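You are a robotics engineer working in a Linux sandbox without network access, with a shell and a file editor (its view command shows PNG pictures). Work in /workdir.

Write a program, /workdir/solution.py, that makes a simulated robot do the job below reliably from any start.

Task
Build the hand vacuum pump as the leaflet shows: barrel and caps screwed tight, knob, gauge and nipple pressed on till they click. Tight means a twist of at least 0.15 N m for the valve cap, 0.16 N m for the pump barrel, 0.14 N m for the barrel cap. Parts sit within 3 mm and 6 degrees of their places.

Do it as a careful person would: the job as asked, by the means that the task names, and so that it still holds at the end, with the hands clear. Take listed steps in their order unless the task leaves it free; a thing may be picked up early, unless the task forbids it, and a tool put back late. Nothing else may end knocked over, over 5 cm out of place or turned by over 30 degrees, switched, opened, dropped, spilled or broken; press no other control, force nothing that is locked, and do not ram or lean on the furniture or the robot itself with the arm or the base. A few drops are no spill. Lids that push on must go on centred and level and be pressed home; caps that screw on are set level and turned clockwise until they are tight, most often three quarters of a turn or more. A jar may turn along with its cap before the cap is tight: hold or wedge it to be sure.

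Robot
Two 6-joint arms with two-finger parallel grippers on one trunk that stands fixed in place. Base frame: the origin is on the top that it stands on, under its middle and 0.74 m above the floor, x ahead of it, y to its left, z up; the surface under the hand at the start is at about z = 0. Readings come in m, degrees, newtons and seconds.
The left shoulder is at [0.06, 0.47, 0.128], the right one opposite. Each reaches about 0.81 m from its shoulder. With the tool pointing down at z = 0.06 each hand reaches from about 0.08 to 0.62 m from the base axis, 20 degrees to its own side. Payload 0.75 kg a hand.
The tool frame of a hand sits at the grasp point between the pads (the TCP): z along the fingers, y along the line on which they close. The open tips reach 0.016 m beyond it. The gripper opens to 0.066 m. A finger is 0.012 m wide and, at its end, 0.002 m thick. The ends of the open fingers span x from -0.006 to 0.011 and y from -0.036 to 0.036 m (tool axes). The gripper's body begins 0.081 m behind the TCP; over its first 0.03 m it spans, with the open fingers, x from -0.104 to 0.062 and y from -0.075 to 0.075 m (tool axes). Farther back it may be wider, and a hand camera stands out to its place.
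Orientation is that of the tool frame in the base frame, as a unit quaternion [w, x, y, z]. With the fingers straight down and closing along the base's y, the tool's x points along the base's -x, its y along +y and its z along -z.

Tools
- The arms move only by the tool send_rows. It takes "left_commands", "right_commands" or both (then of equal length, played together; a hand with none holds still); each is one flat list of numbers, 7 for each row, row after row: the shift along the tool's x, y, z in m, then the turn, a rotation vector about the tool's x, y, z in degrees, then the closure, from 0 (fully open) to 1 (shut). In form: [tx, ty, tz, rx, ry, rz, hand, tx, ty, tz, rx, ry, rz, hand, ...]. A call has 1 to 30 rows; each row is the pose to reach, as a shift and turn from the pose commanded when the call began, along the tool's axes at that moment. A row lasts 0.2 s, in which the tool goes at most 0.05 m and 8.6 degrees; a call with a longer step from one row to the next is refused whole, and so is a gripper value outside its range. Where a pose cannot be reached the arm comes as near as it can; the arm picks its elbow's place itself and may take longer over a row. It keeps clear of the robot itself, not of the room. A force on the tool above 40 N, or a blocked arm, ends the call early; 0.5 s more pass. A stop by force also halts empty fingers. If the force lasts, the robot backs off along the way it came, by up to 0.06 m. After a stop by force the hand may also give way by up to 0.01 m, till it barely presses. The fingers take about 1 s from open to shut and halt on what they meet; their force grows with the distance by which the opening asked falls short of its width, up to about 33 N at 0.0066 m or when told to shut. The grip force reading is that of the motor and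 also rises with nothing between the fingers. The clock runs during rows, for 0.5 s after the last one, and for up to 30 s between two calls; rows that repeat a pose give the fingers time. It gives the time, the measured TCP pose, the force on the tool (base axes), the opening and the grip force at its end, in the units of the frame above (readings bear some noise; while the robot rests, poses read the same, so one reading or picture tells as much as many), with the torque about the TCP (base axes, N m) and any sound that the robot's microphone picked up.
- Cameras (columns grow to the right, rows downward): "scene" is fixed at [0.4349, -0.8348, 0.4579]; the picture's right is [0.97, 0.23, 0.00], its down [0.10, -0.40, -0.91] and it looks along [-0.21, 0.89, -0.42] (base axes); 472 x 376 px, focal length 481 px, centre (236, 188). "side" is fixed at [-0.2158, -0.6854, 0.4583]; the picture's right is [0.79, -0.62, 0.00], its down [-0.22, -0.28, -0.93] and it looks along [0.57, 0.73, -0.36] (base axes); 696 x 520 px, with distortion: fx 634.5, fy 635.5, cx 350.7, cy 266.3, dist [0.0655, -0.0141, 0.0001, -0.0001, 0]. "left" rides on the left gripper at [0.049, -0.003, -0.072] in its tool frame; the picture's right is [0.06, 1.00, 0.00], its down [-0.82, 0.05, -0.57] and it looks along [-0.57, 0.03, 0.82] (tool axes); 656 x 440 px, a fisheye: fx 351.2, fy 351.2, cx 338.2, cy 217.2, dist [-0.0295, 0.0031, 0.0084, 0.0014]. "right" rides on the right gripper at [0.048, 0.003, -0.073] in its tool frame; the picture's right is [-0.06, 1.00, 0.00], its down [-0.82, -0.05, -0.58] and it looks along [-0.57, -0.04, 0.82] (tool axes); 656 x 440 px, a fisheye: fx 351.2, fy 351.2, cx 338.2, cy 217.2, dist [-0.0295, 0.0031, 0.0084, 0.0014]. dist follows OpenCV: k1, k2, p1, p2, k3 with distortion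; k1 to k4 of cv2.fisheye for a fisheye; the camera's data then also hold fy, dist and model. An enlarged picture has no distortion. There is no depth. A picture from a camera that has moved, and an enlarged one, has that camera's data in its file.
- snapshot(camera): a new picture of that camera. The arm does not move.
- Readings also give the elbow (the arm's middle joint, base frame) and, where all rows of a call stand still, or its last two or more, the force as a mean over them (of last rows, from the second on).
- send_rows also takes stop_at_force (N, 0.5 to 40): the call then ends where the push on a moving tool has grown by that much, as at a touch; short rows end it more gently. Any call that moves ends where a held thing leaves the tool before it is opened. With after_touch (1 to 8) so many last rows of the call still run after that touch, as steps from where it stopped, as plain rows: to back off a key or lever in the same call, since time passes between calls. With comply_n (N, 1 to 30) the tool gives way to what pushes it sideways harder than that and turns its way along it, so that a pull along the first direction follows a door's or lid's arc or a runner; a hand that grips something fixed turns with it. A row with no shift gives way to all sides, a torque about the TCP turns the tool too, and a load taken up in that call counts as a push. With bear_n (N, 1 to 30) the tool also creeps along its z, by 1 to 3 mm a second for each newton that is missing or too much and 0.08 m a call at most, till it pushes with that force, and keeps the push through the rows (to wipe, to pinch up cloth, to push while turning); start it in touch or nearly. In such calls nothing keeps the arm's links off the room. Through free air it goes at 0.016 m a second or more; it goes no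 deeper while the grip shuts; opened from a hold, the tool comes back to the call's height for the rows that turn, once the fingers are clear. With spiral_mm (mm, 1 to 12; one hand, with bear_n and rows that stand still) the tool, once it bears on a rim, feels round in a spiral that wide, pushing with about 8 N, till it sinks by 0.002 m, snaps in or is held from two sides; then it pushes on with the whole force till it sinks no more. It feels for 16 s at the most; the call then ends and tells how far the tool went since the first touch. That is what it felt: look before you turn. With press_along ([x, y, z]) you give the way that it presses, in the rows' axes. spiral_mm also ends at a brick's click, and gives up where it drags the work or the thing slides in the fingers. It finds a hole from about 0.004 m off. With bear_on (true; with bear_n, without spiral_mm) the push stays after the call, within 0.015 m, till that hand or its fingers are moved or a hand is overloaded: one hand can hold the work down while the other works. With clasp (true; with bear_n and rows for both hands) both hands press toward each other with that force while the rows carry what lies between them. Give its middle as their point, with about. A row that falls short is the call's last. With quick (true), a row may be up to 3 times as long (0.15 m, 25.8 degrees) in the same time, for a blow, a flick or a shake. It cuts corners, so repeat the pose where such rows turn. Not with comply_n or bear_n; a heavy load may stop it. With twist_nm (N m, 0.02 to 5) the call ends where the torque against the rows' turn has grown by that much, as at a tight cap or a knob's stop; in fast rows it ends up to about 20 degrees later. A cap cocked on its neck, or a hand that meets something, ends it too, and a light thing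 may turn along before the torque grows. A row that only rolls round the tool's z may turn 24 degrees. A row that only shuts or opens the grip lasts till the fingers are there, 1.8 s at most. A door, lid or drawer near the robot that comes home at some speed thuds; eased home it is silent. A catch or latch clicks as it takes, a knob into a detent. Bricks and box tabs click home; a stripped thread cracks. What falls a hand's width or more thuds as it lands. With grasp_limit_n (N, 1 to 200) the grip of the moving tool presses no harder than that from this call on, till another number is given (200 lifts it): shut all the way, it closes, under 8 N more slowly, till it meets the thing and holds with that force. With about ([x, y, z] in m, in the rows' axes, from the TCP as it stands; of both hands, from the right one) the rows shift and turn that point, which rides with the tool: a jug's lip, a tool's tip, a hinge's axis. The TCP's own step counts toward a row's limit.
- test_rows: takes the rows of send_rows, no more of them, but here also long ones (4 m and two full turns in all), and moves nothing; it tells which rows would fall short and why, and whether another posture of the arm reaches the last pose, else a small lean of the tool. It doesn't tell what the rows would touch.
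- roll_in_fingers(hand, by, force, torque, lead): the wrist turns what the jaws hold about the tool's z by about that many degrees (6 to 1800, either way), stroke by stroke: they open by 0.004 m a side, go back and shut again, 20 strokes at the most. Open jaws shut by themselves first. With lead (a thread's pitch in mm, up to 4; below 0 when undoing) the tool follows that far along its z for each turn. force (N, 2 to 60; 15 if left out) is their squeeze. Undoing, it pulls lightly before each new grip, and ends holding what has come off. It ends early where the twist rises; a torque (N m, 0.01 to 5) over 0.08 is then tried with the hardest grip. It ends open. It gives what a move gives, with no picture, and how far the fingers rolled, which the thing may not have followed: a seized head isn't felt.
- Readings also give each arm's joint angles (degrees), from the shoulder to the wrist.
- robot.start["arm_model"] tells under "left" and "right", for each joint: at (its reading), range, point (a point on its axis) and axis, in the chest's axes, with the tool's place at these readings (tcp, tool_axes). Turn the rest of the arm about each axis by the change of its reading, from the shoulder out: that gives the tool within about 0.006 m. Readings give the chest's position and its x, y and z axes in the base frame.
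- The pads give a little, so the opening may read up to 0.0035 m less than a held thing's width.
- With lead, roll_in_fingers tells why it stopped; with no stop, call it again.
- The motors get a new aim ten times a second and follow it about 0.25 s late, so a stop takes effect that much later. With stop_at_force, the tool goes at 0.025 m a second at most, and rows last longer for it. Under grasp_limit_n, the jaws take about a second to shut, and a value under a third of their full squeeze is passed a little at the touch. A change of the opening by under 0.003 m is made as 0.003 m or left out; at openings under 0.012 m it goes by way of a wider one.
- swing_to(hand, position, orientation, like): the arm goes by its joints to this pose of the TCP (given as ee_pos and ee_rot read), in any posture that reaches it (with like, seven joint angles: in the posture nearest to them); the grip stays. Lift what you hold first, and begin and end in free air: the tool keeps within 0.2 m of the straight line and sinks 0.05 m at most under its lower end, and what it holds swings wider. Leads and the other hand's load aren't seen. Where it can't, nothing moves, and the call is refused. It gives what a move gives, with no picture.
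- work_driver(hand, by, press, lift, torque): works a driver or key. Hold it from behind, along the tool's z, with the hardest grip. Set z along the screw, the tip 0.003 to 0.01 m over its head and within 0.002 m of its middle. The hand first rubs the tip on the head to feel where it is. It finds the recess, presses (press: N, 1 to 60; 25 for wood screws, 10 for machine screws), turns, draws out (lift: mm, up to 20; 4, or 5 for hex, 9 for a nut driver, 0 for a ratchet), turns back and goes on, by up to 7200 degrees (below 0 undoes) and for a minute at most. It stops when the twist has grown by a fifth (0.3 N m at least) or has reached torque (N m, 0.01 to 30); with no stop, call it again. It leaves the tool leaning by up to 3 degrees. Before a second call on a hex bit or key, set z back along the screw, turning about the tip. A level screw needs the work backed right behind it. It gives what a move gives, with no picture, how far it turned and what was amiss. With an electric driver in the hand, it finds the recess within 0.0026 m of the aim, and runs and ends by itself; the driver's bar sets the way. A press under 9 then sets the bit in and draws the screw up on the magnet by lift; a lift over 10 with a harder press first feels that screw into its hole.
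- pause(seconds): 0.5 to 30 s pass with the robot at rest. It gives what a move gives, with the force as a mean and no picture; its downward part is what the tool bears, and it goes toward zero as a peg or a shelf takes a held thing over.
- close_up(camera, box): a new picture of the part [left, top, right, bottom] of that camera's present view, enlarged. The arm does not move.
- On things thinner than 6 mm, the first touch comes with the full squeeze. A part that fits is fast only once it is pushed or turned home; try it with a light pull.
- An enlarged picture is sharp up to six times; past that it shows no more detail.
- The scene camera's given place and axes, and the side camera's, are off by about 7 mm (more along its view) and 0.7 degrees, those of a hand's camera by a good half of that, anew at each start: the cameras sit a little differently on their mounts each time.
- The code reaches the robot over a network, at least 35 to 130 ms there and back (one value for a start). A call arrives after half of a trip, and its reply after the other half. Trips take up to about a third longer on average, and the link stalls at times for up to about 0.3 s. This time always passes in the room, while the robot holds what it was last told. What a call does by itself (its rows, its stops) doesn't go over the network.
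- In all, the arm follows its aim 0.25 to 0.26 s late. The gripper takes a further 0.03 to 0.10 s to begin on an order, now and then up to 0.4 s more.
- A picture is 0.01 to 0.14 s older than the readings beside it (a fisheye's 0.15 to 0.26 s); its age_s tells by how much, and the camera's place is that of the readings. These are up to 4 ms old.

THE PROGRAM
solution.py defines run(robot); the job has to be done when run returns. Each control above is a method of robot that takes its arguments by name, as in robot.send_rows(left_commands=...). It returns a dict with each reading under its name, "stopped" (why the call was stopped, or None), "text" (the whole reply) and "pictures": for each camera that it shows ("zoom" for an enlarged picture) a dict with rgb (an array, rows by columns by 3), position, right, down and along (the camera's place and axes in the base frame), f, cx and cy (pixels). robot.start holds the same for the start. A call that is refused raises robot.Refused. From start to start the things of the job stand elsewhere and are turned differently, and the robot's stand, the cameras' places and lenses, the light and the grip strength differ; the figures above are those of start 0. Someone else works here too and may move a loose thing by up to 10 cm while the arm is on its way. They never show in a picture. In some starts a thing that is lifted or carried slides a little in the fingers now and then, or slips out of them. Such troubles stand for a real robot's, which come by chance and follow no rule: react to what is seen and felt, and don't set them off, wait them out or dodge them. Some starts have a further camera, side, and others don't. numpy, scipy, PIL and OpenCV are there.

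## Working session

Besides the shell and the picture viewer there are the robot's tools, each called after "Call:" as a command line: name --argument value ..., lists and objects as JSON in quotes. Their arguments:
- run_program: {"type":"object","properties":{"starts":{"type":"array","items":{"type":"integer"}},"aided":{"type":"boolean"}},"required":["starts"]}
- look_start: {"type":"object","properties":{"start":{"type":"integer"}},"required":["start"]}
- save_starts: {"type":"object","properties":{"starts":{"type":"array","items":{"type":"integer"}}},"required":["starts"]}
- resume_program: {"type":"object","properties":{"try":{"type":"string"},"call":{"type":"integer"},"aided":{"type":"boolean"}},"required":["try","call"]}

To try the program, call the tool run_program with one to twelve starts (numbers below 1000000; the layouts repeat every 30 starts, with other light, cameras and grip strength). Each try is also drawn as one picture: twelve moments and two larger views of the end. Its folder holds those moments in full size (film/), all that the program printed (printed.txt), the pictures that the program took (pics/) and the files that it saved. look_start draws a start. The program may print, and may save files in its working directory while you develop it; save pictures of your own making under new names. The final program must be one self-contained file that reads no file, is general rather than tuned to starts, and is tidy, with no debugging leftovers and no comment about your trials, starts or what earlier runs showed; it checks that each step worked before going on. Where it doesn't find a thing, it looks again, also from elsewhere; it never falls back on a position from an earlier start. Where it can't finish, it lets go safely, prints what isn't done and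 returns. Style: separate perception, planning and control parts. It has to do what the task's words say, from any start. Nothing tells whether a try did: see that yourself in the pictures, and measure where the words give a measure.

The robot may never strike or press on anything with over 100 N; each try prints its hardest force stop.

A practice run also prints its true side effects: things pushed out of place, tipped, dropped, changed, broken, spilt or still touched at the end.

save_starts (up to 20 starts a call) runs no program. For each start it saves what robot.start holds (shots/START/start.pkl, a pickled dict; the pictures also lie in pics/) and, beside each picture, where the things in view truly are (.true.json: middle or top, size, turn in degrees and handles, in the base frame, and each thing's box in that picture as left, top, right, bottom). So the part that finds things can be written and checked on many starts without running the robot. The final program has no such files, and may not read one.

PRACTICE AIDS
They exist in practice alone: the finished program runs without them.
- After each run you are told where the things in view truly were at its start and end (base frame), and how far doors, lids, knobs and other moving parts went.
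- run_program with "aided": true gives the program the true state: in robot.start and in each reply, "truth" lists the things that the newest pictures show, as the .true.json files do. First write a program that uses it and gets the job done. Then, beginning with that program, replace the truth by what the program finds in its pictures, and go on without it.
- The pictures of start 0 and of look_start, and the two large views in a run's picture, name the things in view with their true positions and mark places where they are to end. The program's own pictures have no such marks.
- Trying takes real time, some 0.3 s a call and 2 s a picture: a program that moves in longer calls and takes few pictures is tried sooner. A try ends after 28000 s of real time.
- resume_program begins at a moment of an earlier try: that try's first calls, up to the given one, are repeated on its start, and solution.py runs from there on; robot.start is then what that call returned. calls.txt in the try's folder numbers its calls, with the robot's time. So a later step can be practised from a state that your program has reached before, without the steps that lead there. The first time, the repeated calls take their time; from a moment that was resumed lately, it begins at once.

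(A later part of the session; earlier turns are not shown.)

```bash
cd /workdir; cat src/a_geometry.py src/b_shapes.py
```

```text
"""Builds the hand vacuum pump of the leaflet with two arms and their hand cameras.

Perception fits the outlines of the known parts to the pictures and calibrates both arms on the
pump's foot.  Planning chooses arms, grasps and collision-free routes.  Control moves the soft,
rubbing joints precisely.  The job at the end of the file ties these together, step by step.
Lengths are in metres and angles in radians unless a name or comment says otherwise.
"""
import functools
import itertools
from dataclasses import dataclass, field

import cv2
import numpy as np
from numpy.linalg import inv, norm
from scipy.spatial import ConvexHull
from scipy.spatial.transform import Rotation

MM = 0.001
DEG = np.pi / 180
UP = np.array([0.0, 0.0, 1.0])
SIDES = ("left", "right")


class Trouble(Exception):
    """A step that could not be done."""


# ======================================================================================
# Geometry
# ======================================================================================

def rotation(vector):
    return Rotation.from_rotvec(vector).as_matrix()


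def rotation_vector(matrix):
    return Rotation.from_matrix(matrix).as_rotvec()


def pose(position=(0, 0, 0), axes=np.eye(3)):
    result = np.eye(4)
    result[:3, :3], result[:3, 3] = axes, position
    return result


def motion(six):
    """The pose of a shift and a rotation vector."""
    return pose(six[:3], rotation(six[3:]))


def motion_vector(transform):
    return np.r_[transform[:3, 3], rotation_vector(transform[:3, :3])]


def raised(transform, height):
    return pose(UP * height) @ transform


def between(first, last, share):
    return first @ motion(motion_vector(inv(first) @ last) * share)


def apply(transform, points):
    return np.asarray(points) @ transform[:3, :3].T + transform[:3, 3]


def adjoint(transform):
    """Carries small motions from the transform's own frame into its parent frame."""
    axes, position = transform[:3, :3], transform[:3, 3]
    return np.block([[axes, np.cross(position, axes.T).T], [np.zeros((3, 3)), axes]])


def orthonormal(matrix):
    left, _, right = np.linalg.svd(matrix)
    return left @ right


def unit(vectors):
    return vectors / np.maximum(norm(vectors, axis=-1, keepdims=True), 1e-12)


def heading(angle):
    return np.stack([np.cos(angle), np.sin(angle), np.zeros_like(angle)], -1)


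def wrapped(angle):
    return (angle + np.pi) % (2 * np.pi) - np.pi


def tilt_of(transform):
    return np.arccos(np.clip(transform[2, 2], -1, 1))


def ramp(values, zero, one):
    return np.clip((values - zero) / (one - zero), 0, 1)


# ======================================================================================
# The pump: shapes of its parts and the leaflet's steps
# ======================================================================================

@dataclass
class Marks:
    """Points on a shape: outline points, with the ways along and out, or spots of colour."""
    points: np.ndarray
    along: np.ndarray
    outward: np.ndarray
    colour: np.ndarray

    @classmethod
    def of(cls, points, along, outward, colour):
        points, along, outward = np.broadcast_arrays(points, along, outward)
        return cls(points, along, outward, np.broadcast_to(colour, len(points)))

    @classmethod
    def join(cls, many):
        return cls(*map(np.concatenate, zip(*(vars(marks).values() for marks in many))))

    def __len__(self):
        return len(self.points)

    def __getitem__(self, chosen):
        return Marks(*(array[chosen] for array in vars(self).values()))

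    def moved(self, transform):
        turn = transform[:3, :3].T
        return Marks(apply(transform, self.points), self.along @ turn, self.outward @ turn, self.colour)

    def thinned(self, count):
        return self[np.linspace(0, len(self) - 1, min(count, len(self))).astype(int)]


def spokes(radius, spacing=1.2 * MM):
    count = max(16, int(2 * np.pi * radius / spacing))
    return heading(np.linspace(0, 2 * np.pi, count, endpoint=False))


def circle(centre, radius, colour):
    out = spokes(radius)
    return Marks.of(centre + out * radius, np.cross(UP, out), out, colour)


def line(start, end, outward, colour, spacing=1.2 * MM):
    count = max(1, int(norm(end - start) / spacing))
    shares = (np.arange(count)[:, None] + 0.5) / count
    return Marks.of(start + shares * (end - start), unit(end - start), outward, colour)


class Lathe:
    """A round body.  Its profile runs in mm from the bottom's middle, out and up, to the top's
    middle, as (radius, height); a colour named among the corners holds from there on."""

    def __init__(self, *profile):
        corners, self.colours, colour = [(0, 0)], [], None
        for entry in profile:
            if isinstance(entry, str):
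                colour = entry
            else:
                corners.append(entry)
                self.colours.append(colour)
        self.radii, self.heights = np.array(corners, float).T * MM
        self.normals = unit(np.stack([np.diff(self.heights), -np.diff(self.radii)], 1))
        self.radius, self.height = self.radii.max(), self.heights.max()

    def hides(self, points, eye):
        """Which of the points lie behind this body, as seen from the eye."""
        skin = 0.2 * MM
        walls = np.diff(self.heights) > 1e-6
        low, high = self.heights[:-1][walls], self.heights[1:][walls]
        slope = np.diff(self.radii)[walls] / (high - low)
        ray = eye - points
        rise = np.where(abs(ray[:, 2:]) < 1e-9, 1e-9, ray[:, 2:])
        enter, leave = np.sort([(low + skin - points[:, 2:]) / rise,
                                (high - skin - points[:, 2:]) / rise], axis=0).clip(0, 1)
        radius, growth = self.radii[:-1][walls] - skin + slope * (points[:, 2:] - low), slope * rise
        a = (ray[:, :2] ** 2).sum(1, keepdims=True) - growth ** 2
        b = (points[:, :2] * ray[:, :2]).sum(1, keepdims=True) - radius * growth
        c = (points[:, :2] ** 2).sum(1, keepdims=True) - radius ** 2
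        deepest = np.clip(-b / np.where(abs(a) < 1e-12, 1e-12, a), enter, leave)
        inside = np.min([a * t * t + 2 * b * t + c for t in (enter, leave, deepest)], axis=0) < 0
        return (inside & (leave > enter)).any(1)

    def faces(self, band, out, points, eye):
        """How squarely a band of the profile faces the eye at these points."""
        return (unit(eye - points) * (out * self.normals[band, 0] + UP * self.normals[band, 1])).sum(1)

    def outline(self, eye):
        """The silhouette and the borders between colours that the eye sees."""
        found = []
        for band in range(1, len(self.normals)):
            radius, height = self.radii[band], self.heights[band]
            before, after = self.normals[band - 1], self.normals[band]
            ring = circle(UP * height, radius, self.colours[band])
            out = ring.outward
            sees_before, sees_after = (self.faces(k, out, ring.points, eye) > 0 for k in (band - 1, band))
            if before[0] * after[1] > before[1] * after[0]:
                mean = before + after
                found.append(Marks(ring.points, ring.along, out * mean[0] + UP * mean[1],
                                   np.where(sees_after, self.colours[band], self.colours[band - 1])
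                                   )[sees_before != sees_after])
            if self.colours[band] != self.colours[band - 1]:
                found.append(Marks.of(ring.points, ring.along, UP * before[0] - out * before[1],
                                      self.colours[band - 1])[sees_before & sees_after])
            if after[0] > 1e-3:
                grazing = (radius - after[1] * (eye[2] - height) / after[0]) / max(norm(eye[:2]), 1e-9)
                for side in (1, -1) if abs(grazing) < 1 else ():
                    out = heading(np.arctan2(eye[1], eye[0]) + side * np.arccos(grazing))
                    found.append(line(out * radius + UP * height,
                                      out * self.radii[band + 1] + UP * self.heights[band + 1],
                                      out * after[0] + UP * after[1], self.colours[band]))
        marks = Marks.join(found)
        return marks[~self.hides(marks.points, eye)]

    def spots(self, eye):
        """Spots spread over the surface that the eye sees well."""
        found = []
        for band, colour in enumerate(self.colours):
            ends = np.stack([self.radii, self.heights], 1)[band:band + 2]
            count = round(norm(ends[1] - ends[0]) / (2.5 * MM))
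            for share in (np.arange(count) + 0.5) / max(count, 1) if colour != "hollow" else ():
                radius, height = ends[0] + share * (ends[1] - ends[0])
                out = spokes(radius, 2.5 * MM)
                points = out * radius + UP * height
                found.append(Marks.of(points, out, out, colour)[self.faces(band, out, points, eye) > 0.45])
        marks = Marks.join(found)
        return marks[~self.hides(marks.points, eye)]


@dataclass(frozen=True, eq=False)
class Part:
    name: str
    shape: Lathe
    grip_width: float
    grip_height: float          # of the fingertips over the part's bottom

    @property
    def opening(self):
        """How wide the fingers open to pass over it."""
        return min(2 * self.shape.radius, self.grip_width + 6 * MM) + 16 * MM


def valve(name, colour):
    return Part(name, Lathe(colour, (5.7, 0), (7.53, 2.4), (7.53, 12.1), "black", (7.53, 14.45), colour,
                            (7.53, 24.2), (6.1, 26.3), (0, 26.3)), 15 * MM, 16.5 * MM)


INLET_VALVE = valve("inlet valve", "red")
OUTLET_VALVE = valve("outlet valve", "blue")
VALVE_CAP = Part("valve cap", Lathe(
    "hollow", (12.5, 0), "brass", (15.98, 0), (15.98, 23.5), (15.64, 23.6), (15.64, 26.75), (13, 28.6), (7, 29.1),
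    (0, 29.4)), 32 * MM, 13 * MM)
FILTER = Part("air filter", Lathe(
    "cream", (9.7, 0), (11.8, 1.65), (11.8, 22.1), (9, 26.2), (0, 26.2)), 23.6 * MM, 13 * MM)
SPRING = Part("piston spring", Lathe(
    "hollow", (13, 0), "coil", (13.7, 0), (14.9, 1.1), (14.9, 39.6), (14.6, 41), (12.8, 41), "hollow",
    (0, 41)), 31 * MM, 14 * MM)
BARREL = Part("pump barrel", Lathe(
    "hollow", (17.5, 0), "black", (23.45, 0), (23.45, 16.4), (21.2, 16.4), "steel", (21.2, 89.1),
    (19, 90.3), (16.86, 90.3), "hollow", (0, 90.3)), 42.4 * MM, 50 * MM)
PISTON = Part("piston", Lathe(
    "black", (16.1, 0), (16.62, 2.3), (16.62, 5.9), "orange", (16.62, 9.3), "black", (16.62, 14.1),
    (6, 14.1), "steel", (6, 59.8), (4.5, 59.8), (4.5, 71.7), (3.3, 73.4), (0, 73.4)), 12 * MM, 39 * MM)
BARREL_CAP = Part("barrel cap", Lathe(
    "hollow", (22, 0), "black", (26, 0), (26.26, 18.95), (25.45, 19.8), (8.25, 19.8), "hollow",
    (0, 19.8)), 52.4 * MM, 6 * MM)
KNOB = Part("pump knob", Lathe(
    "hollow", (4.8, 0), "red", (11.5, 0), (12.05, 0.55), (12.05, 13.7), (20.08, 17.9), (20.08, 28.15),
    (13, 34.2), (0, 34.2)), 40 * MM, 10 * MM)
NIPPLE = Part("hose nipple", Lathe(
    "hollow", (4.3, 0), "orange", (11.04, 0), (11.04, 17.8), (4.15, 21.7), (4.15, 31), (3.2, 34.8),
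    (0, 34.8)), 22 * MM, 6.5 * MM)
GAUGE = Part("vacuum gauge", Lathe(
    "hollow", (4.3, 0), "brass", (10.35, 0), (11.06, 0.7), (11.06, 15.5), "steel", (18.7, 15.5), (19.97, 15.9),
    (19.97, 27.6), (18.3, 29.7), "white", (0, 29.7)), 40 * MM, 9 * MM)

TRAY_FLOOR, TRAY_RIM = 4 * MM, 11 * MM
PLATE = np.array([98.0, 58.8, 18.0]) * MM       # half length, half width and height
IN_PORT, OUT_PORT, MIDDLE, NIPPLE_SPIGOT, GAUGE_SPIGOT = np.array(
    [(-68.1, 23, 0), (68.1, 23, 0), (0, 19, 0), (-38.85, -36.92, 0), (38.85, -36.92, 0)]) * MM


@dataclass(frozen=True, eq=False)
class Step:
    """Heights are those of the part's bottom over the table, on the axis of its site."""
    part: Part
    site: np.ndarray
    fastening: str              # "set", "push", "screw" or "click"
    clear: float                # over the highest thing at the site
    rim: float                  # where it catches if it is off centre
    rest: float                 # where it rests before it is fastened
    home: float


def step(part, site, fastening, *heights):
    return Step(part, site, fastening, *np.array(heights) * MM)


STEPS = (
    step(INLET_VALVE, IN_PORT, "set", 31.5, 31.5, 18, 18),
    step(OUTLET_VALVE, OUT_PORT, "set", 31.5, 31.5, 18, 18),
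    step(VALVE_CAP, IN_PORT, "screw", 43.6, 31.3, 27.8, 20),
    step(VALVE_CAP, OUT_PORT, "screw", 43.6, 31.3, 27.8, 20),
    step(FILTER, MIDDLE, "set", 33.7, 33.7, 23.7, 23.7),
    step(SPRING, MIDDLE, "set", 49.5, 49.5, 34, 34),
    step(BARREL, MIDDLE, "screw", 76, 33.6, 24, 18),
    step(PISTON, MIDDLE, "push", 108.2, 108.2, 76, 76),
    step(BARREL_CAP, MIDDLE, "screw", 149.3, 107, 102.3, 96),
    step(KNOB, MIDDLE, "click", 149.3, 149.3, 139.5, 136),
    step(NIPPLE, NIPPLE_SPIGOT, "click", 35.7, 35.7, 25, 24),
    step(GAUGE, GAUGE_SPIGOT, "click", 35.7, 35.7, 25, 24),
)


@dataclass(eq=False)
class Body:
    """A round body somewhere."""
    shape: Lathe
    pose: np.ndarray

    def outline(self, eye):
        return self.shape.outline(apply(inv(self.pose), eye)).moved(self.pose)

    def spots(self, eye):
        return self.shape.spots(apply(inv(self.pose), eye)).moved(self.pose)

    def hides(self, points, eye):
        back = inv(self.pose)
        return self.shape.hides(apply(back, points), apply(back, eye))

    def hull(self):
        """Points on the rims of the cylinder around it."""
        rim = spokes(self.shape.radius, 10 * MM) * self.shape.radius
        return apply(self.pose, np.vstack([rim, rim + UP * self.shape.height]))

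    @property
    def middle(self):
        return apply(self.pose, UP * self.shape.height / 2)

    @property
    def pillar(self):
        """The upright cylinder around it, as x, y, radius and top."""
        hull = self.hull()
        return *self.middle[:2], norm((hull - self.middle)[:, :2], axis=1).max(), hull[:, 2].max()


def boss(site, radius, height, bore):
    return Body(Lathe("brass", (radius, 0), (radius, height - 0.9), (radius - 0.9, height), (bore, height),
                      "hollow", (0, height)), pose(site + UP * PLATE[2]))


class Foot:
    """The green plate with its brass bosses, and the parts that stand firmly on it."""
    RING, NUT, NUT_HEIGHT, FILLET = 21 * MM, 7.7 * MM, 6.25 * MM, 5 * MM
    RINGS = ((IN_PORT, "red"), (OUT_PORT, "blue"))
    SPREAD = np.array(list(itertools.product((-1, -0.5, 0, 0.5, 1), (-1, 0, 1), [1]))) * PLATE

    def __init__(self):
        spigot = Lathe("brass", (4, 0), (4, 10.25), (2.8, 11.45), (0, 11.45))
        self.bodies = [boss(IN_PORT, 11.46, 13.5, 8.9), boss(OUT_PORT, 11.46, 13.5, 8.9),
                       boss(MIDDLE, 16.42, 15.65, 13.24),
                       *(Body(spigot, pose(site + UP * (PLATE[2] + self.NUT_HEIGHT)))
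                         for site in (NIPPLE_SPIGOT, GAUGE_SPIGOT))]
        self.loose_bodies = []

    def plate_outline(self, eye):
        """The rounded top edges that the eye looks over; the sides that face it fade into their shadows."""
        for out in heading(np.arange(4) * np.pi / 2):
            along = np.cross(UP, out)
            reach, length = abs(out) @ PLATE, abs(along) @ PLATE - 6 * MM
            axis = out * (reach - self.FILLET) + UP * (PLATE[2] - self.FILLET)
            sight = np.array([(eye - axis) @ out, (eye - axis) @ UP])
            angle = np.arctan2(sight[1], sight[0]) - np.arccos(min(1, self.FILLET / norm(sight)))
            normal = out * np.cos(angle) + UP * np.sin(angle)
            middle = axis + normal * self.FILLET
            if angle > 0:
                yield line(middle - along * length, middle + along * length, normal, "green", 2 * MM)

    def nut_outline(self, site, eye):
        for out in heading(np.arange(6) * np.pi / 3):
            middle, half = site + out * self.NUT + UP * PLATE[2], np.cross(UP, out) * self.NUT * 0.46
            if (eye - middle) @ out < 0:
                middle = middle + UP * self.NUT_HEIGHT
            yield line(middle - half, middle + half, out, "brass")

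    def hides(self, points, eye):
        return np.any([body.hides(points, eye) for body in self.bodies + self.loose_bodies], axis=0)

    def outline(self, eye):
        marks = Marks.join([*self.plate_outline(eye), *self.nut_outline(NIPPLE_SPIGOT, eye),
                            *self.nut_outline(GAUGE_SPIGOT, eye), *(body.outline(eye) for body in self.bodies),
                            *(circle(site + UP * PLATE[2], self.RING, colour) for site, colour in self.RINGS)])
        return marks[~self.hides(marks.points, eye)]
```

```bash
cd /workdir; cat src/c_robot.py src/e_planning.py
```

```text
# ======================================================================================
# The robot: its arms' kinematics and its hands' shape
# ======================================================================================

FULL_OPENING = 66 * MM
POINTING_DOWN = np.diag([-1.0, 1.0, -1.0])
PAD = 8 * MM        # from the TCP to the middle of the fingers' ends, and from there to their tips


def hand_axes(azimuth, pitch):
    """Fingers that close level and point down, leaning by the pitch toward the azimuth."""
    angles = np.stack(np.broadcast_arrays(azimuth, -np.asarray(pitch)), -1)
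    return Rotation.from_euler("ZY", angles).as_matrix() @ POINTING_DOWN


def azimuth_of(tool):
    return np.arctan2(-tool[0, 1], tool[1, 1])


def pitch_of(tool):
    return np.arctan2(-tool[2, 0], -tool[2, 2])


def fingertip_drop(pitch):
    """How far the fingers' lowest corner lies under the middle of their ends."""
    return PAD * np.cos(pitch) + 7 * MM * abs(np.sin(pitch))


def backed(tools, distance):
    return tools @ pose(-UP * distance)


class Chain:
    """An arm's joints: waist, shoulder, elbow, forearm roll, wrist and roll.  All zero is stretched ahead."""
    AXES = np.eye(3)[[2, 1, 1, 0, 1, 0]]
    STRETCHED = np.array([[0.0, 0, 1], [0, 1, 0], [-1, 0, 0]])
    LOWEST = np.array([-170, -150, 24, -110, 22, -168]) * DEG
    HIGHEST = np.array([170, -12, 150, 110, 120, 168]) * DEG

    def __init__(self, start, side):
        model = start["arm_model"][side]
        joints = np.array([model["point"][1], model["point"][3], model["point"][5], model["tcp"]])
        self.shoulder = joints[0] + start["chest position"]
        self.outward = np.sign(self.shoulder[1])
        self.upper_arm, self.forearm, self.hand = norm(np.diff(joints, axis=0), axis=1)

    def forward(self, joints):
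        """The tool's pose, and how it shifts and turns with each joint."""
        axes, point, hinges, points = np.eye(3), self.shoulder, [], []
        for angle, axis, link in zip(joints, self.AXES, (0, self.upper_arm, 0, self.forearm, 0, self.hand)):
            hinges.append(axes @ axis)
            points.append(point)
            axes = axes @ rotation(axis * angle)
            point = point + axes[:, 0] * link
        return pose(point, axes @ self.STRETCHED), np.hstack([np.cross(hinges, point - np.array(points)), hinges]).T

    def joints(self, tools):
        """The joint angles for tool poses; out of reach, the elbow's angle is zero."""
        wrist = tools[..., :3, 3] - self.hand * tools[..., :3, 2] - self.shoulder
        waist, span = np.arctan2(wrist[..., 1], wrist[..., 0]), norm(wrist, axis=-1)
        elbow = np.arccos(np.clip((span ** 2 - self.upper_arm ** 2 - self.forearm ** 2)
                                  / (2 * self.upper_arm * self.forearm), -1, 1))
        shoulder = -np.arcsin(wrist[..., 2] / span) - np.arctan2(
            self.forearm * np.sin(elbow), self.upper_arm + self.forearm * np.cos(elbow))
        forearm = Rotation.from_euler("ZY", np.stack([waist, shoulder + elbow], -1)).as_matrix()
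        rest = np.swapaxes(forearm, -1, -2) @ tools[..., :3, :3] @ self.STRETCHED.T
        return np.stack([waist, shoulder, elbow, np.arctan2(rest[..., 1, 0], -rest[..., 2, 0]),
                         np.arccos(np.clip(rest[..., 0, 0], -1, 1)),
                         np.arctan2(rest[..., 0, 1], rest[..., 0, 2])], -1)

    def leeway(self, tools):
        """How far the joint nearest to its limit is from it; below zero where a pose can't be taken."""
        joints = self.joints(tools)
        return np.minimum(joints - self.LOWEST, self.HIGHEST - joints).min(-1)

    def elbow_swing(self, tools):
        """How far the upper arm's outer corner stands out to the side, beyond the shoulder."""
        joints = self.joints(tools)
        return self.outward * self.upper_arm * np.cos(joints[..., 1] - 11.3 * DEG) * np.sin(joints[..., 0])

    def forearm_points(self, tools):
        """Points on the underside of the wrist and the forearm."""
        waist, shoulder = self.joints(tools).T[:2, :, None]
        elbow = self.shoulder + self.upper_arm * (heading(waist[:, 0]) * np.cos(shoulder) - UP * np.sin(shoulder))
        wrist = tools[:, :3, 3] - self.hand * tools[:, :3, 2]
        return np.linspace(wrist, elbow, 10, axis=1) - 45 * MM * UP

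    def bearing(self, points):
        offsets = np.asarray(points) - self.shoulder
        return np.arctan2(offsets[..., 1], offsets[..., 0])


def finger_section(depth):
    """A finger's least x, greatest x and thickness, at a depth behind its tip."""
    knuckle = 7 * MM * (depth > 72 * MM)
    return -6 * MM - 0.1 * depth, 11 * MM + 0.1 * depth + knuckle, 3 * MM + 0.45 * depth


def hand_hides(points, eye, opening):
    """Which points lie behind the fingers, as seen from the hand's camera (all in the tool frame)."""
    rays = points - eye
    reach = np.minimum(1, 0.13 / norm(rays, axis=-1))
    hidden = np.zeros(points.shape[:-1], bool)
    for share in np.linspace(0.1, 1, 40):
        x, y, z = np.moveaxis(eye + rays * (reach * share)[..., None], -1, 0)
        least, greatest, thickness = finger_section(16 * MM - z)
        beside = abs(y) - opening / 2
        hidden |= ((z < 18 * MM) & (x > least - 2 * MM) & (x < greatest + 2 * MM)
                   & (beside > -0.5 * MM) & (beside < thickness + 2 * MM))
    return hidden


@functools.lru_cache(maxsize=32)
def hand_points(opening):
    """Points on the fingers, the rail, the wrist and the cameras' housings, in the tool frame."""
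    points = []
    for depth in np.linspace(0, 97 * MM, 11):
        flare, thickness = min(0.25 * depth, 16 * MM), min(finger_section(depth)[2], 40 * MM)
        points += [(x, side * (opening / 2 + y), 16 * MM - depth) for side in (-1, 1)
                   for x in np.linspace(-6 * MM - flare, 11 * MM + flare, 3) for y in (0, thickness)]
    boxes = [((-32, 28), (-75, 75), (-111, -81)), ((-35, 35), (-35, 35), (-220, -111)),
             ((-116, -50), (-25, 25), (-160, -92)), ((35, 62), (-13, 13), (-105, -59))]
    for box in boxes:
        grid = [np.linspace(least, greatest, (greatest - least) // 22 + 2) for least, greatest in box]
        points += [np.array(point) * MM for point in itertools.product(*grid)
                   if any(value in ends for value, ends in zip(point, box))]
    return np.array(points)
# ======================================================================================
# Planning
# ======================================================================================

TURNS = np.arange(-160, 161, 10) * DEG      # of the hand's azimuth from the arm's bearing
PITCHES = np.array([0, 8, 15, 22, 30, 38, 45, -15, -25, -35]) * DEG


def hand_poses(positions, azimuths, pitches):
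    axes = hand_axes(np.ravel(azimuths), pitches)
    positions = np.reshape(positions, (-1, 3))
    poses = np.tile(np.eye(4), (max(len(axes), len(positions)), 1, 1))
    poses[:, :3, :3], poses[:, :3, 3] = axes, positions
    return poses


def grip_poses(part, bottom, azimuths, pitch):
    """Tool poses that grip an upright part whose bottom is at this point."""
    middle = bottom + UP * (part.grip_height + fingertip_drop(pitch))
    return backed(hand_poses(middle, azimuths, pitch), PAD)


def way_out(part, pitch):
    """How far the open hand backs away from a grip till its fingertips are over the part."""
    return (part.shape.height - part.grip_height) / np.cos(pitch)


def spread_over(tools, points):
    """Points of the tool frame in the base frame, for each of several tool poses."""
    return points @ np.swapaxes(tools[:, :3, :3], 1, 2) + tools[:, None, :3, 3]


def clearance(points, pillars):
    """For each set of points, its least distance from the pillars."""
    least = np.full(len(points), np.inf)
    for x, y, radius, top in pillars:
        beside = np.maximum(0, np.hypot(points[..., 0] - x, points[..., 1] - y) - radius)
        least = np.minimum(least, np.hypot(beside, np.maximum(0, points[..., 2] - top)).min(1))
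    return least


def headroom(points, pillars, margins):
    """For each set of points, how far it stays above the trays' rims and the pillars that it passes within a margin."""
    room = points[..., 2].min(1) - TRAY_RIM
    for x, y, radius, top in pillars:
        over = np.hypot(points[..., 0] - x, points[..., 1] - y) < radius + margins[:, None]
        room = np.minimum(room, np.where(over, points[..., 2] - top, np.inf).min(1))
    return room


def trespass(chain, tools, points, surroundings):
    """How far the hand or the elbow goes to where the leaflet's stand, which leans back, or a wall may be."""
    return np.maximum.reduce([(points[..., 0] - 0.7 * points[..., 2]).max(1) - surroundings.front,
                              points[..., 0].max(1) - 0.66, abs(points[..., 1]).max(1) - 0.575,
                              chain.elbow_swing(tools) - 0.06, np.zeros(len(tools))])


def strain(chain, tools, opening, surroundings):
    """A cost for each tool pose, which rises near the joints' limits and near things; infinite if it can't be taken."""
    cost, leeway = np.full(len(tools), np.inf), chain.leeway(tools)
    able = leeway > 0
    if able.any():
        tools = tools[able]
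        points = spread_over(tools, hand_points(opening))
        room = np.minimum(clearance(points, surroundings.pillars),
                          clearance(chain.forearm_points(tools), surroundings.pillars + [0, 0, 0.035, 0]) + 0.01)
        cost[able] = (0.6 * ramp(leeway[able], 12 * DEG, 0) ** 2 + 3 * ramp(room, 20 * MM, 0) ** 2
                      + (trespass(chain, tools, points, surroundings) / (20 * MM)) ** 2
                      + np.where((room < 3 * MM) | (points[..., 2].min(1) < MM), np.inf, 0))
    return cost


def share_in_view(view, tools, points):
    """For each tool pose, the share of the points that the camera of this view would show."""
    local = (points - tools[:, None, :3, 3]) @ tools[:, :3, :3]
    return view.shows(apply(view.tool, local)).mean(1)


def rate_grips(chain, part, bottom, pitch, lift, surroundings):
    """Grips on an upright part from all sides, and what it costs to come, to go and to lift the part."""
    grips = grip_poses(part, bottom, chain.bearing(bottom) + TURNS, pitch)
    away = way_out(part, pitch) + 30 * MM
    stations = grips, backed(grips, away / 2), backed(grips, away), raised(grips, lift), \
        backed(raised(grips, lift), 30 * MM)
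    costs = np.max([strain(chain, tools, part.opening, surroundings) for tools in stations], axis=0)
    return grips, costs + 0.05 * TURNS ** 2


def rate_standing(chain, part, bottom, pitch, surroundings):
    """The cost and the azimuth of the best grip on a part that stands free."""
    grips, costs = rate_grips(chain, part, bottom, pitch, 25 * MM, surroundings)
    return costs.min(), azimuth_of(grips[costs.argmin()])


def rate_fitting(chain, lens, step, pitch, scene, item):
    """The cost and the azimuth of the best grip at a step's site, where the camera should see much of the foot."""
    lift = step.clear - step.rest + 8 * MM
    grips, costs = rate_grips(chain, step.part, scene.site(step, step.rest)[:3, 3], pitch, lift,
                              scene.surroundings(item, step))
    shares = share_in_view(lens, raised(grips, lift), apply(scene.calibration.foot, Foot.SPREAD))
    costs += 1.5 * (1 - shares) ** 2 + 2 * (shares < 0.15) + (pitch / (35 * DEG)) ** 2
    return costs.min(), azimuth_of(grips[costs.argmin()])


@dataclass
class Transfer:
    """One arm takes a part at one azimuth and gives it at another: at the step's site, or at a stand on the way."""
    cost: float
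    side: str
    pitch: float
    take: float
    give: float
    stand: np.ndarray = None


def best_transfer(takes, gives):
    return min((Transfer(takes[way][0] + gives[way][0] + 0.4 * way[1] ** 2, *way, takes[way][1], gives[way][1])
                for way in takes), key=lambda transfer: transfer.cost)


def free_stands(scene, item):
    pillars = scene.surroundings(item).pillars
    return [stand for stand in scene.stands if clearance(stand[None, None], pillars)[0] > item.shape.radius + 15 * MM]


def plan_transfer(chains, lenses, step, item, scene):
    """The next move of a part toward its site.  If no arm gets it there well, it goes to a stand first."""
    ways, surroundings = list(itertools.product(SIDES, PITCHES)), scene.surroundings(item)

    def standing_at(bottom):
        return {(side, pitch): rate_standing(chains[side], item.part, bottom, pitch, surroundings)
                for side, pitch in ways}

    takes = standing_at(item.pose[:3, 3])
    fits = {(side, pitch): rate_fitting(chains[side], lenses[side], step, pitch, scene, item) for side, pitch in ways}
    best, detour = best_transfer(takes, fits), 1.5
    for stand in free_stands(scene, item) if best.cost > min(fits.values())[0] + detour else ():
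        there = standing_at(stand)
        first = best_transfer(takes, there)
        first.cost, first.stand = first.cost + best_transfer(there, fits).cost + detour, stand
        best = min(best, first, key=lambda transfer: transfer.cost)
    if best.cost == np.inf:
        raise Trouble(f"no arm can bring the {item.part.name} to its place")
    return best


@dataclass
class Screwing:
    """Clockwise strokes from the first azimuth down to the last; the hand comes and goes at the entry."""
    cost: float
    side: str
    pitch: float
    first: float
    last: float
    entry: float


def plan_screwing(chains, step, scene):
    bottom, surroundings, plans = scene.site(step, step.rest)[:3, 3], scene.surroundings(step=step), []
    for side, pitch in itertools.product(SIDES, PITCHES[:4]):
        chain = chains[side]
        grips, entries = rate_grips(chain, step.part, bottom, pitch, 0, surroundings)
        costs = strain(chain, grips, step.part.opening, surroundings)
        for first, last in itertools.combinations(range(len(TURNS))[::-1], 2):
            entry = last + entries[last:first + 1].argmin()
            cost = costs[last:first + 1].max() + entries[entry] + 3 / (TURNS[first] - TURNS[last]) + 4 * pitch
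            plans.append(Screwing(cost, side, pitch, *chain.bearing(bottom) + TURNS[[first, last, entry]]))
    best = min(plans, key=lambda plan: plan.cost)
    if best.cost == np.inf:
        raise Trouble(f"no arm can turn the {step.part.name}")
    return best


def plan_route(chain, start, goal, points, surroundings, step=30 * MM):
    """Poses from start to goal: up, over what is in the way, and down, on the best of several detours."""
    ends = np.array([[*tool[:3, 3], wrapped(azimuth_of(tool) - chain.bearing(tool[:3, 3])), pitch_of(tool)]
                     for tool in (start, goal)])
    difference = ends[1] - ends[0]
    routes = []
    for detour in itertools.product((0, -0.05, 0.05, -0.11, 0.11, -0.2, 0.2), repeat=2):
        length = norm(difference[:3]) + 1.5 * norm(detour)
        shares = np.linspace(0, 1, int(max(length / step, norm(difference[3:]) / (6 * DEG))) + 3)
        bulge = np.sin(np.pi * shares)
        path = ends[0] + shares[:, None] * difference
        path[:, :2] += bulge[:, None] * detour
        tools = hand_poses(path[:, :3], path[:, 3] + chain.bearing(path[:, :3]), path[:, 4])
        margins = 3 * MM + 15 * MM * np.minimum(1, 3 * bulge)
        needed = np.maximum(0, margins - headroom(spread_over(tools, points), surroundings.pillars, margins))
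        rise = np.maximum.reduce([needed, np.r_[needed[1:], 0], np.r_[0, needed[:-1]]])
        rise = np.minimum(np.maximum.accumulate(rise), np.maximum.accumulate(rise[::-1])[::-1])
        tools[:, 2, 3] += rise
        shortfall = max(0, min(0, chain.leeway(start)) - chain.leeway(tools).min())
        beyond = trespass(chain, tools, spread_over(tools, points), surroundings)
        fault = 10 * shortfall + 20 * (beyond.max() - beyond[[0, -1]].max())
        routes.append((length + 2 * rise.max() + fault, shortfall, tools))
        if len(routes) == 1 and not fault and rise.max() < 0.05:
            break
    _, shortfall, tools = min(routes, key=lambda route: route[0])
    if shortfall > 8 * DEG:
        raise Trouble("no way for the arm was found")
    return [*tools[0 if tools[0, 2, 3] > start[2, 3] + MM else 1:-1], tools[-1], goal]


def plan_lookout(chain, lens, points, turns, pitch, heights, surroundings):
    """A pose that shows the points well, turned from the arm's bearing by one of the turns; or None."""
    middle = points.mean(0)
    way = heading(chain.bearing(middle))
    positions = np.array([middle * [1, 1, 0] + way * ahead + np.cross(UP, way) * aside + UP * height
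                          for ahead in np.arange(-0.28, 0.15, 0.035) for aside in np.arange(-0.175, 0.18, 0.035)
                          for height in heights])
    tools = np.vstack([hand_poses(positions, chain.bearing(positions) + turn, pitch) for turn in turns])
    shares = share_in_view(lens, tools, points)
    tools, shares = tools[shares > 0.6], shares[shares > 0.6]
    if not len(tools):
        return None
    costs = (strain(chain, tools, FULL_OPENING, Surroundings(surroundings.pillars + [0, 0, 0.01, 0.02], surroundings.front))
             - shares + 1.5 * norm(tools[:, :3, 3] - middle, axis=1))
    return tools[costs.argmin()] if costs.min() < 0.5 else None
```

```bash
cd /workdir; cat src/d_perception.py
```

```text
# ======================================================================================
# Perception
# ======================================================================================

# Ranges of tint (green to purple), warmth (blue to orange) and brightness.
COLOURS = {
    "green": ((-1, -0.06), (-0.2, 0.13), (0, 255)),
    "red": ((0.15, 1), (0.1, 1), (0, 255)),
    "blue": ((-0.04, 1), (-1, -0.07), (0, 255)),
    "brass": ((-0.25, -0.03), (0.27, 1), (0, 255)),
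    "orange": ((0.03, 0.15), (0.33, 1), (0, 255)),
    "cream": ((-0.07, -0.01), (0, 0.18), (90, 255)),
    "steel": ((-0.03, 0.03), (-0.04, 0.15), (70, 255)),
    "coil": ((-0.03, 0.03), (-0.04, 0.15), (40, 210)),
    "white": ((-0.03, 0.02), (-0.05, 0.1), (120, 255)),
    "black": ((-0.04, 0.04), (-0.05, 0.15), (0, 105)),
}
VIVID = {"green", "red", "blue", "brass"}


def likeness(colour, rgb):
    """How much picture values look like a named colour, from 0 to 1."""
    red, green, blue = np.moveaxis(rgb, -1, 0)
    total = red + green + blue
    traits = (red - 2 * green + blue) / (total + 24), (red - blue) / (total + 24), total / 3
    result = 1
    for trait, (least, most), fade in zip(traits, COLOURS[colour], (0.05, 0.07, 40)):
        result = result * ramp(np.minimum(trait - least, most - trait), -fade, 0)
    return result


def sample(image, pixels):
    values = cv2.remap(image, pixels.reshape(-1, pixels.shape[-2], 2).astype(np.float32), None, cv2.INTER_LINEAR)
    return values.reshape(pixels.shape[:-1] + image.shape[2:])


class View:
    """A picture of a hand's camera.  The calibration gives it the poses of its tool and its camera."""

    def __init__(self, picture, side, joints, read_tool, opening):
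        self.rgb = picture["rgb"].astype(np.float32)
        self.side, self.joints, self.opening = side, joints, opening
        axes = orthonormal(np.array([picture["right"], picture["down"], picture["along"]]).T)
        self.mount = inv(read_tool) @ pose(picture["position"], axes)
        self.focus = np.array([picture["f"], picture.get("fy", picture["f"])])
        self.centre = np.array([picture["cx"], picture["cy"]]) - 0.5
        self.size = np.array(self.rgb.shape[1::-1])
        self.fisheye = np.r_[1, picture["dist"]] if picture.get("model") == "fisheye" else None
        self.tool = self.camera = None

    @property
    def eye(self):
        return self.camera[:3, 3]

    def pixels(self, points):
        local = apply(inv(self.camera), points)
        if self.fisheye is None:
            return local[..., :2] / np.maximum(local[..., 2:], 1e-4) * self.focus + self.centre
        aside = np.maximum(norm(local[..., :2], axis=-1, keepdims=True), 1e-9)
        angle = np.minimum(np.arctan2(aside, local[..., 2:]), 1.4)
        return local[..., :2] / aside * angle * np.polyval(self.fisheye[::-1], angle ** 2) * self.focus + self.centre

    def shows(self, points, blockers=()):
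        """Which points are in the picture and behind neither the fingers nor one of the blockers."""
        pixels, back = self.pixels(points), inv(self.tool)
        shown = ((pixels > 3) & (pixels < self.size - 4)).all(-1)
        shown[shown] = ~hand_hides(apply(back, points[shown]), apply(back, self.eye), self.opening)
        for blocker in blockers:
            shown[shown] = ~blocker.hides(points[shown], self.eye)
        return shown

    def crossings(self, marks):
        """The pixels of outline points, and the outward ways across the outline in the picture."""
        pixels = self.pixels(marks.points)
        across = unit(self.pixels(marks.points + 1e-4 * marks.along) - pixels)[:, ::-1] * [1, -1]
        outward = self.pixels(marks.points + 1e-4 * marks.outward) - pixels
        return pixels, across * np.where((outward * across).sum(1, keepdims=True) < 0, -1, 1)

    def grain(self, blur=0.7):
        """The edges' doubled directions in the picture, of length 1 where they are clear."""
        light = np.log(cv2.GaussianBlur(self.rgb, (0, 0), blur) + 20)
        dx, dy = cv2.Sobel(light, -1, 1, 0) / 8, cv2.Sobel(light, -1, 0, 1) / 8
        xx, xy, yy = (cv2.GaussianBlur(product.sum(2), (0, 0), blur) for product in (dx * dx, dx * dy, dy * dy))
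        return np.stack([xx - yy, 2 * xy], -1) / (xx + yy + (0.021 / blur) ** 2)[..., None]

    def edges_across(self, pixels, across, colours, reach):
        """The offsets and strengths of the edges within reach of each point, on its way across."""
        grain = max(1.0, reach / 10)
        offsets = np.arange(-np.ceil(reach / grain) - 3, np.ceil(reach / grain) + 3.1, 0.5) * grain
        path = pixels[:, None] + offsets[:, None] * across[:, None]
        aside = (across[:, ::-1] * [grain, -grain])[:, None]
        rgb = sum(sample(self.rgb, path + k * aside) for k in (-1, 0, 1)) / 3
        light = (rgb / 255) ** 2.2
        change = norm(light[:, 7:-3] - light[:, 3:-7], axis=2)
        before, peak, after = change[:, :-2], change[:, 1:-1], change[:, 2:]
        inside, outside = rgb[:, 2:-10], rgb[:, 10:-2]
        contrast = norm(rgb[:, 8:-4] - rgb[:, 4:-8], axis=2)
        strength = contrast / (contrast + 8 + 0.1 * (inside + outside).mean(2))
        for colour in () if self.fisheye is None else VIVID.intersection(colours):
            own = colours == colour
            strength[own] *= likeness(colour, inside[own]) * (1 - 0.9 * likeness(colour, outside[own]))
        is_edge = (peak >= before) & (peak > after)
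        refined = grain / 4 * (before - after) / np.minimum(before - 2 * peak + after, -1e-9)
        return offsets[6:-6] + refined * is_edge, strength ** 2 * is_edge


@dataclass
class Fit:
    pose: np.ndarray
    information: np.ndarray     # about small motions in the fitted thing's own frame
    support: float              # the share of its visible outline that has an edge under it
    length: int                 # the number of outline points in view


def fit_outline(view, thing, guess, prior, reaches, blockers=(), start=None):
    """Moves a thing from a guessed pose, or from a better start, till its outline lies on the picture's edges.
    The prior is the guess's covariance; the edges are sought within ever shorter reaches (mm)."""
    fitted, stiffness = guess if start is None else start, inv(prior)
    for reach in np.array(reaches) * MM:
        marks = thing.outline(apply(inv(fitted), view.eye))
        marks = marks[view.shows(apply(fitted, marks.points), blockers)].thinned(600)
        if len(marks) < 12:
            return Fit(guess, stiffness, 0.0, 0)
        placed = marks.moved(fitted)
        pixels, across = view.crossings(placed)
        slopes = np.stack([((view.pixels(placed.points + 1e-5 * axis) - pixels) * across).sum(1) / 1e-5
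                           for axis in fitted[:3, :3].T], 1)
        slopes = np.hstack([slopes, np.cross(marks.points, slopes)])
        reach = max(2.5, reach * view.focus[0] / np.median(norm(placed.points - view.eye, axis=1)))
        offsets, strengths = view.edges_across(pixels, across, marks.colour, reach)
        so_far, change = motion_vector(inv(guess) @ fitted), np.zeros(6)
        for spread in np.geomspace(reach / 2, reach / 4, 5):
            weights = strengths * np.exp(-0.5 * ((offsets - (slopes @ change)[:, None]) / spread) ** 2)
            total = weights.sum(1)
            wanted, trust = (weights * offsets).sum(1) / (total + 1e-9), total / (total + 0.05)
            weighted = slopes.T * trust / (2 * spread) ** 2
            information = weighted @ slopes + stiffness
            change = np.linalg.solve(information, weighted @ wanted - stiffness @ so_far)
        fitted = fitted @ motion(change)
    trace('fit', view=view, pixels=view.pixels(apply(fitted, marks.points)), trust=trust, colour=marks.colour)  #DEV
    return Fit(fitted, information, trust.mean(), len(marks))


def resemblance(view, body, blockers=()):
    """How well the picture's edges and colours match those of a body, from 0 to 1."""
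    outline, spots = (marks[view.shows(marks.points, blockers)] for marks in (body.outline(view.eye), body.spots(view.eye)))
    if len(outline) < 12 or not len(spots):
        return 0.0
    pixels, across = view.crossings(outline)
    x, y = across.T
    blur = max(0.7, 0.22 * MM * view.focus[0] / norm(body.middle - view.eye))
    edges = (sample(view.grain(blur), pixels[None])[0] * np.stack([x * x - y * y, 2 * x * y], 1)).sum(1).mean()
    rgb = sample(view.rgb, view.pixels(spots.points)[None])[0]
    colours = sum(likeness(name, rgb[spots.colour == name]).sum() for name in set(spots.colour)) / len(spots)
    trace('resemblance', edges=edges, colours=colours)  #DEV
    return edges * min(1, colours / 0.55)


def spread_of(shifts, turns):
    """A covariance from spreads in mm and in degrees."""
    return np.diag(np.r_[np.broadcast_to(shifts, 3) * MM, np.broadcast_to(turns, 3) * DEG] ** 2)


class Ground:
    """A view, carried onto a level plane under its camera."""
    TILE = 48 * MM
    SHIFTS = np.stack(np.meshgrid(*[np.arange(-TILE / 2, TILE / 2, 1.5 * MM)] * 2), -1).reshape(-1, 2)

    def __init__(self, view, height, cell):
        self.view, self.height, self.cell = view, height, cell
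        reach = max(0.3, 1.5 * (view.eye[2] - height))
        self.origin = view.eye[:2] - reach
        steps = np.arange(0, 2 * reach, cell)
        x, y = np.meshgrid(self.origin[0] + steps, self.origin[1] + steps)
        self.points = np.stack([x, y, np.full_like(x, height)], -1)
        self.pixels = view.pixels(self.points)
        every = max(1, round(4 * MM / cell))
        shown = view.shows(self.points[::every, ::every]).astype(np.float32)
        self.shown = cv2.resize(shown, x.shape, interpolation=cv2.INTER_NEAREST)
        self.rgb, self.colours = sample(view.rgb, self.pixels), {}

    def colour(self, name):
        if name not in self.colours:
            self.colours[name] = likeness(name, self.rgb) * self.shown
        return self.colours[name]

    def grain(self):
        """The view's grain and, as a third layer, what is shown."""
        return np.dstack([sample(self.view.grain(), self.pixels), np.ones_like(self.shown)]) * self.shown[..., None]

    def cells(self, points):
        """The cells behind points, for each level shift of theirs."""
        eye = self.view.eye
        scale = ((eye[2] - self.height) / (eye[2] - points[:, 2]))[:, None, None]
        return ((points[:, None, :2] - eye[:2] + self.SHIFTS) * scale + eye[:2] - self.origin) / self.cell

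    def best_near(self, shape, place):
        """The score and the pose with which the picture best shows a round body, shifted level from a place."""
        eye = apply(inv(place), self.view.eye)
        outline, spots = appearance(shape, round(np.arccos(eye[2] / norm(eye)) / (4 * DEG)), round(np.log(norm(eye)) / 0.1))
        facing = place @ pose(axes=rotation(UP * np.arctan2(eye[1], eye[0])))
        outline, spots = outline.moved(facing), spots.moved(facing)
        x, y = self.view.crossings(outline)[1].T
        grain = sample(self.grain, self.cells(outline.points))
        shown = grain[..., 2].mean(0)
        edges = ((x * x - y * y) @ grain[..., 0] + 2 * x * y @ grain[..., 1]) / len(outline)
        cells = self.cells(spots.points)
        colours = sum(sample(self.colour(name), cells[spots.colour == name]).sum(0)
                      for name in set(spots.colour)) / len(spots)
        scores = edges * np.minimum(1, colours / (shown + 1e-6) / 0.7) / np.maximum(shown, 0.85) * (shown > 0.6)
        return scores.max(), pose([*self.SHIFTS[scores.argmax()], 0]) @ place


@functools.cache
def appearance(shape, slant, distance):
    """A few outline points and spots of a body, at a slant in steps of 4 degrees and a distance in steps of 10 %."""
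    eye = np.exp(0.1 * distance) * np.array([np.sin(slant * 4 * DEG), 0, np.cos(slant * 4 * DEG)])
    return shape.outline(eye).thinned(56), shape.spots(eye).thinned(24)


def search_body(ground, shape, stances):
    """The best places for a round body on the ground, in any of the stances, as scores and poses."""
    every, eye = round(ground.TILE / ground.cell), ground.view.eye
    worthwhile = cv2.blur(ground.shown, (every, every))[::every, ::every] > 0.1
    found = [ground.best_near(shape, pose(middle) @ stance) for middle in ground.points[::every, ::every][worthwhile]
             if on_worktop(middle, ground.TILE / 2) and norm(middle[:2] - eye[:2]) < 1.15 * eye[2]
             for stance in stances]
    return sorted(found, key=lambda entry: -entry[0])


def on_worktop(point, margin=0.0):
    return 0.05 - margin < point[0] < 0.56 + margin and abs(point[1]) < 0.58 + margin


def search_foot(view):
    """Rough poses of the foot, by its green plate and its two rings, the likelier one first."""
    ground = Ground(view, PLATE[2], 4 * MM)
    green, rings = ground.colour("green"), ground.colour("red") - ground.colour("blue")
    x, y = np.meshgrid(*[np.arange(-33, 34) * ground.cell] * 2)
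    best = []
    for yaw in np.arange(0, 360, 5) * DEG:
        local = np.stack([x, y, 0 * x], -1) @ rotation(UP * yaw)
        beyond = (abs(local) - PLATE)[..., :2].max(-1)
        on_in, on_out = (norm(local - site, axis=-1) < Foot.RING for site, _ in Foot.RINGS)
        plate, border = (beyond < 0) & ~on_in & ~on_out, (beyond > 0) & (beyond < 16 * MM)
        score = (cv2.filter2D(green, -1, 1.5 * plate - border, borderType=cv2.BORDER_CONSTANT)
                 - cv2.filter2D(ground.shown, -1, 0.5 * plate, borderType=cv2.BORDER_CONSTANT)
                 + cv2.filter2D(rings, -1, 3.0 * on_in - 3.0 * on_out, borderType=cv2.BORDER_CONSTANT))
        cell = np.unravel_index(score.argmax(), score.shape)
        best.append((score[cell] / plate.sum(), yaw, ground.points[cell] * [1, 1, 0]))
    score, yaw, position = max(best, key=lambda entry: entry[0])
    note('search_foot', view.side, round(float(score), 2), position, yaw / DEG)  #DEV
    return [pose(position, rotation(UP * angle)) for angle in (yaw, yaw + np.pi)] if score > 0.3 else []


class Calibration:
    """A Kalman filter over each arm's joint offsets, each camera's place on its hand, and the foot's pose."""
    JOINTS = {"left": slice(0, 6), "right": slice(12, 18)}
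    MOUNT = {"left": slice(6, 12), "right": slice(18, 24)}
    FOOT = slice(24, 27)

    def __init__(self, chains):
        self.chains = chains
        arm = np.r_[np.array([0.7, 0.7, 0.9, 2.2, 2.2, 2.2]) * DEG, [3.5 * MM] * 3, [0.35 * DEG] * 3]
        self.state, self.covariance = np.zeros(27), np.diag(np.r_[arm, arm, 1, 1, 1] ** 2)

    def offsets(self, side):
        return self.state[self.JOINTS[side]]

    @property
    def foot(self):
        x, y, yaw = self.state[self.FOOT]
        return pose((x, y, 0), rotation(UP * yaw))

    @property
    def knows_foot(self):
        return self.covariance[self.FOOT, self.FOOT][0, 0] < 0.1

    def place(self, view):
        view.tool = self.chains[view.side].forward(view.joints + self.offsets(view.side))[0]
        view.camera = view.tool @ motion(self.state[self.MOUNT[view.side]]) @ view.mount
        return view

    def loosen_foot(self, shift, turn):
        self.covariance[self.FOOT, self.FOOT] += np.diag([shift, shift, turn]) ** 2

    def sensitivity(self, view):
        """How the foot seems to move, in its own frame, with each error of the state."""
        tool, jacobian = self.chains[view.side].forward(view.joints + self.offsets(view.side))
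        back, result = inv(self.foot), np.zeros((6, len(self.state)))
        result[:, self.JOINTS[view.side]] = -adjoint(back @ pose(tool[:3, 3])) @ jacobian
        result[:, self.MOUNT[view.side]] = -adjoint(back @ tool)
        result[np.ix_([0, 1, 5], range(24, 27))] = back[:3, :3]
        return result

    def doubt(self, view):
        """The covariance of where the foot will appear in this view."""
        sensitivity = self.sensitivity(view)
        return sensitivity @ self.covariance @ sensitivity.T

    def update(self, view, fit):
        """Takes in a fit of the foot.  One that is far from what was expected tells that the foot has moved."""
        seen, noise = inv(view.camera) @ fit.pose, inv(fit.information) + spread_of(0.3, 0.17)
        miss = motion_vector(inv(self.foot) @ fit.pose)
        surprise = miss @ np.linalg.solve(self.doubt(view) + noise, miss)
        note('foot', view.side, 'support %.2f n %d' % (fit.support, fit.length), 'miss', miss[:3] / MM, miss[3:] / DEG, 'surprise %.0f' % surprise)  #DEV
        if surprise > 40:
            self.loosen_foot(2 * norm(miss[:2]), 2 * abs(miss[5]))
            self.state[self.FOOT] += [*(fit.pose - self.foot)[:2, 3], miss[5]]
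        for joints in self.JOINTS.values():
            self.covariance[joints, joints] += np.eye(6) * (0.02 * DEG) ** 2
        before = self.state.copy()
        for _ in range(4):
            sensitivity = self.sensitivity(view)
            miss = motion_vector(inv(self.foot) @ self.place(view).camera @ seen)
            gain = self.covariance @ sensitivity.T @ inv(self.doubt(view) + noise)
            self.state = before + gain @ (miss + sensitivity @ (self.state - before))
        self.covariance = self.covariance - gain @ sensitivity @ self.covariance
        self.place(view)


@dataclass(eq=False)
class Item(Body):
    """A loose part where it was last seen; it is lost once a look doesn't find it there."""
    part: Part
    lost: bool = False


@dataclass
class Surroundings:
    pillars: np.ndarray         # upright cylinders to keep clear of, as rows of x, y, radius and top
    front: float                # the x from which on the leaflet's stand may rise


class Scene:
    """What is known to be on the table."""
    FIXTURES = [(-0.02, 0, 0.06, 1), *((0.06, y, radius, top) for y in (-0.47, 0.47)
                                       for radius, top in ((0.11, 0.03), (0.07, 0.2)))]

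    def __init__(self, calibration):
        self.calibration, self.foot = calibration, Foot()
        self.items = []
        self.wanted = [step.part for step in STEPS]     # the parts that should lie about
        self.stands = []                                # level places where parts have stood
        self.front = 0.47

    def site(self, step, height, azimuth=0.0):
        """The pose of a part at a step's site."""
        return pose(apply(self.calibration.foot, step.site + UP * height), rotation(UP * azimuth))

    def bodies(self, item=None, step=None):
        """All round things, except an item and what stands at a step's site."""
        built = [Body(body.shape, self.calibration.foot @ body.pose) for body in self.foot.bodies + self.foot.loose_bodies
                 if not step or norm(body.pose[:2, 3] - step.site[:2]) > MM]
        return [other for other in self.items if other is not item] + built * int(self.calibration.knows_foot)

    def surroundings(self, item=None, step=None):
        plate = [(*apply(self.calibration.foot, [x, y, 0])[:2], 42 * MM, PLATE[2])
                 for x in (-0.068, -0.023, 0.023, 0.068) for y in (-0.029, 0.029) if self.calibration.knows_foot]
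        return Surroundings(np.array(self.FIXTURES + plate + [body.pillar for body in self.bodies(item, step)]),
                            self.front)

    def found(self, part):
        return [item for item in self.items if item.part is part and not item.lost]

    def missing(self):
        return [part for part in dict.fromkeys(self.wanted) if len(self.found(part)) < self.wanted.count(part)]

    def is_taken(self, body):
        """Whether the foot or a part that was found is where this body would be."""
        on_plate = (abs(apply(inv(self.calibration.foot), body.middle)) < PLATE + 5 * MM)[:2].all()
        return on_plate or any(norm(item.middle[:2] - body.middle[:2]) < item.shape.radius + body.shape.radius - 4 * MM
                               for item in self.items if not item.lost)

    def add(self, part, place):
        self.items = [item for item in self.items if not (item.lost and item.part is part)]
        self.items.append(Item(part.shape, place, part))
```

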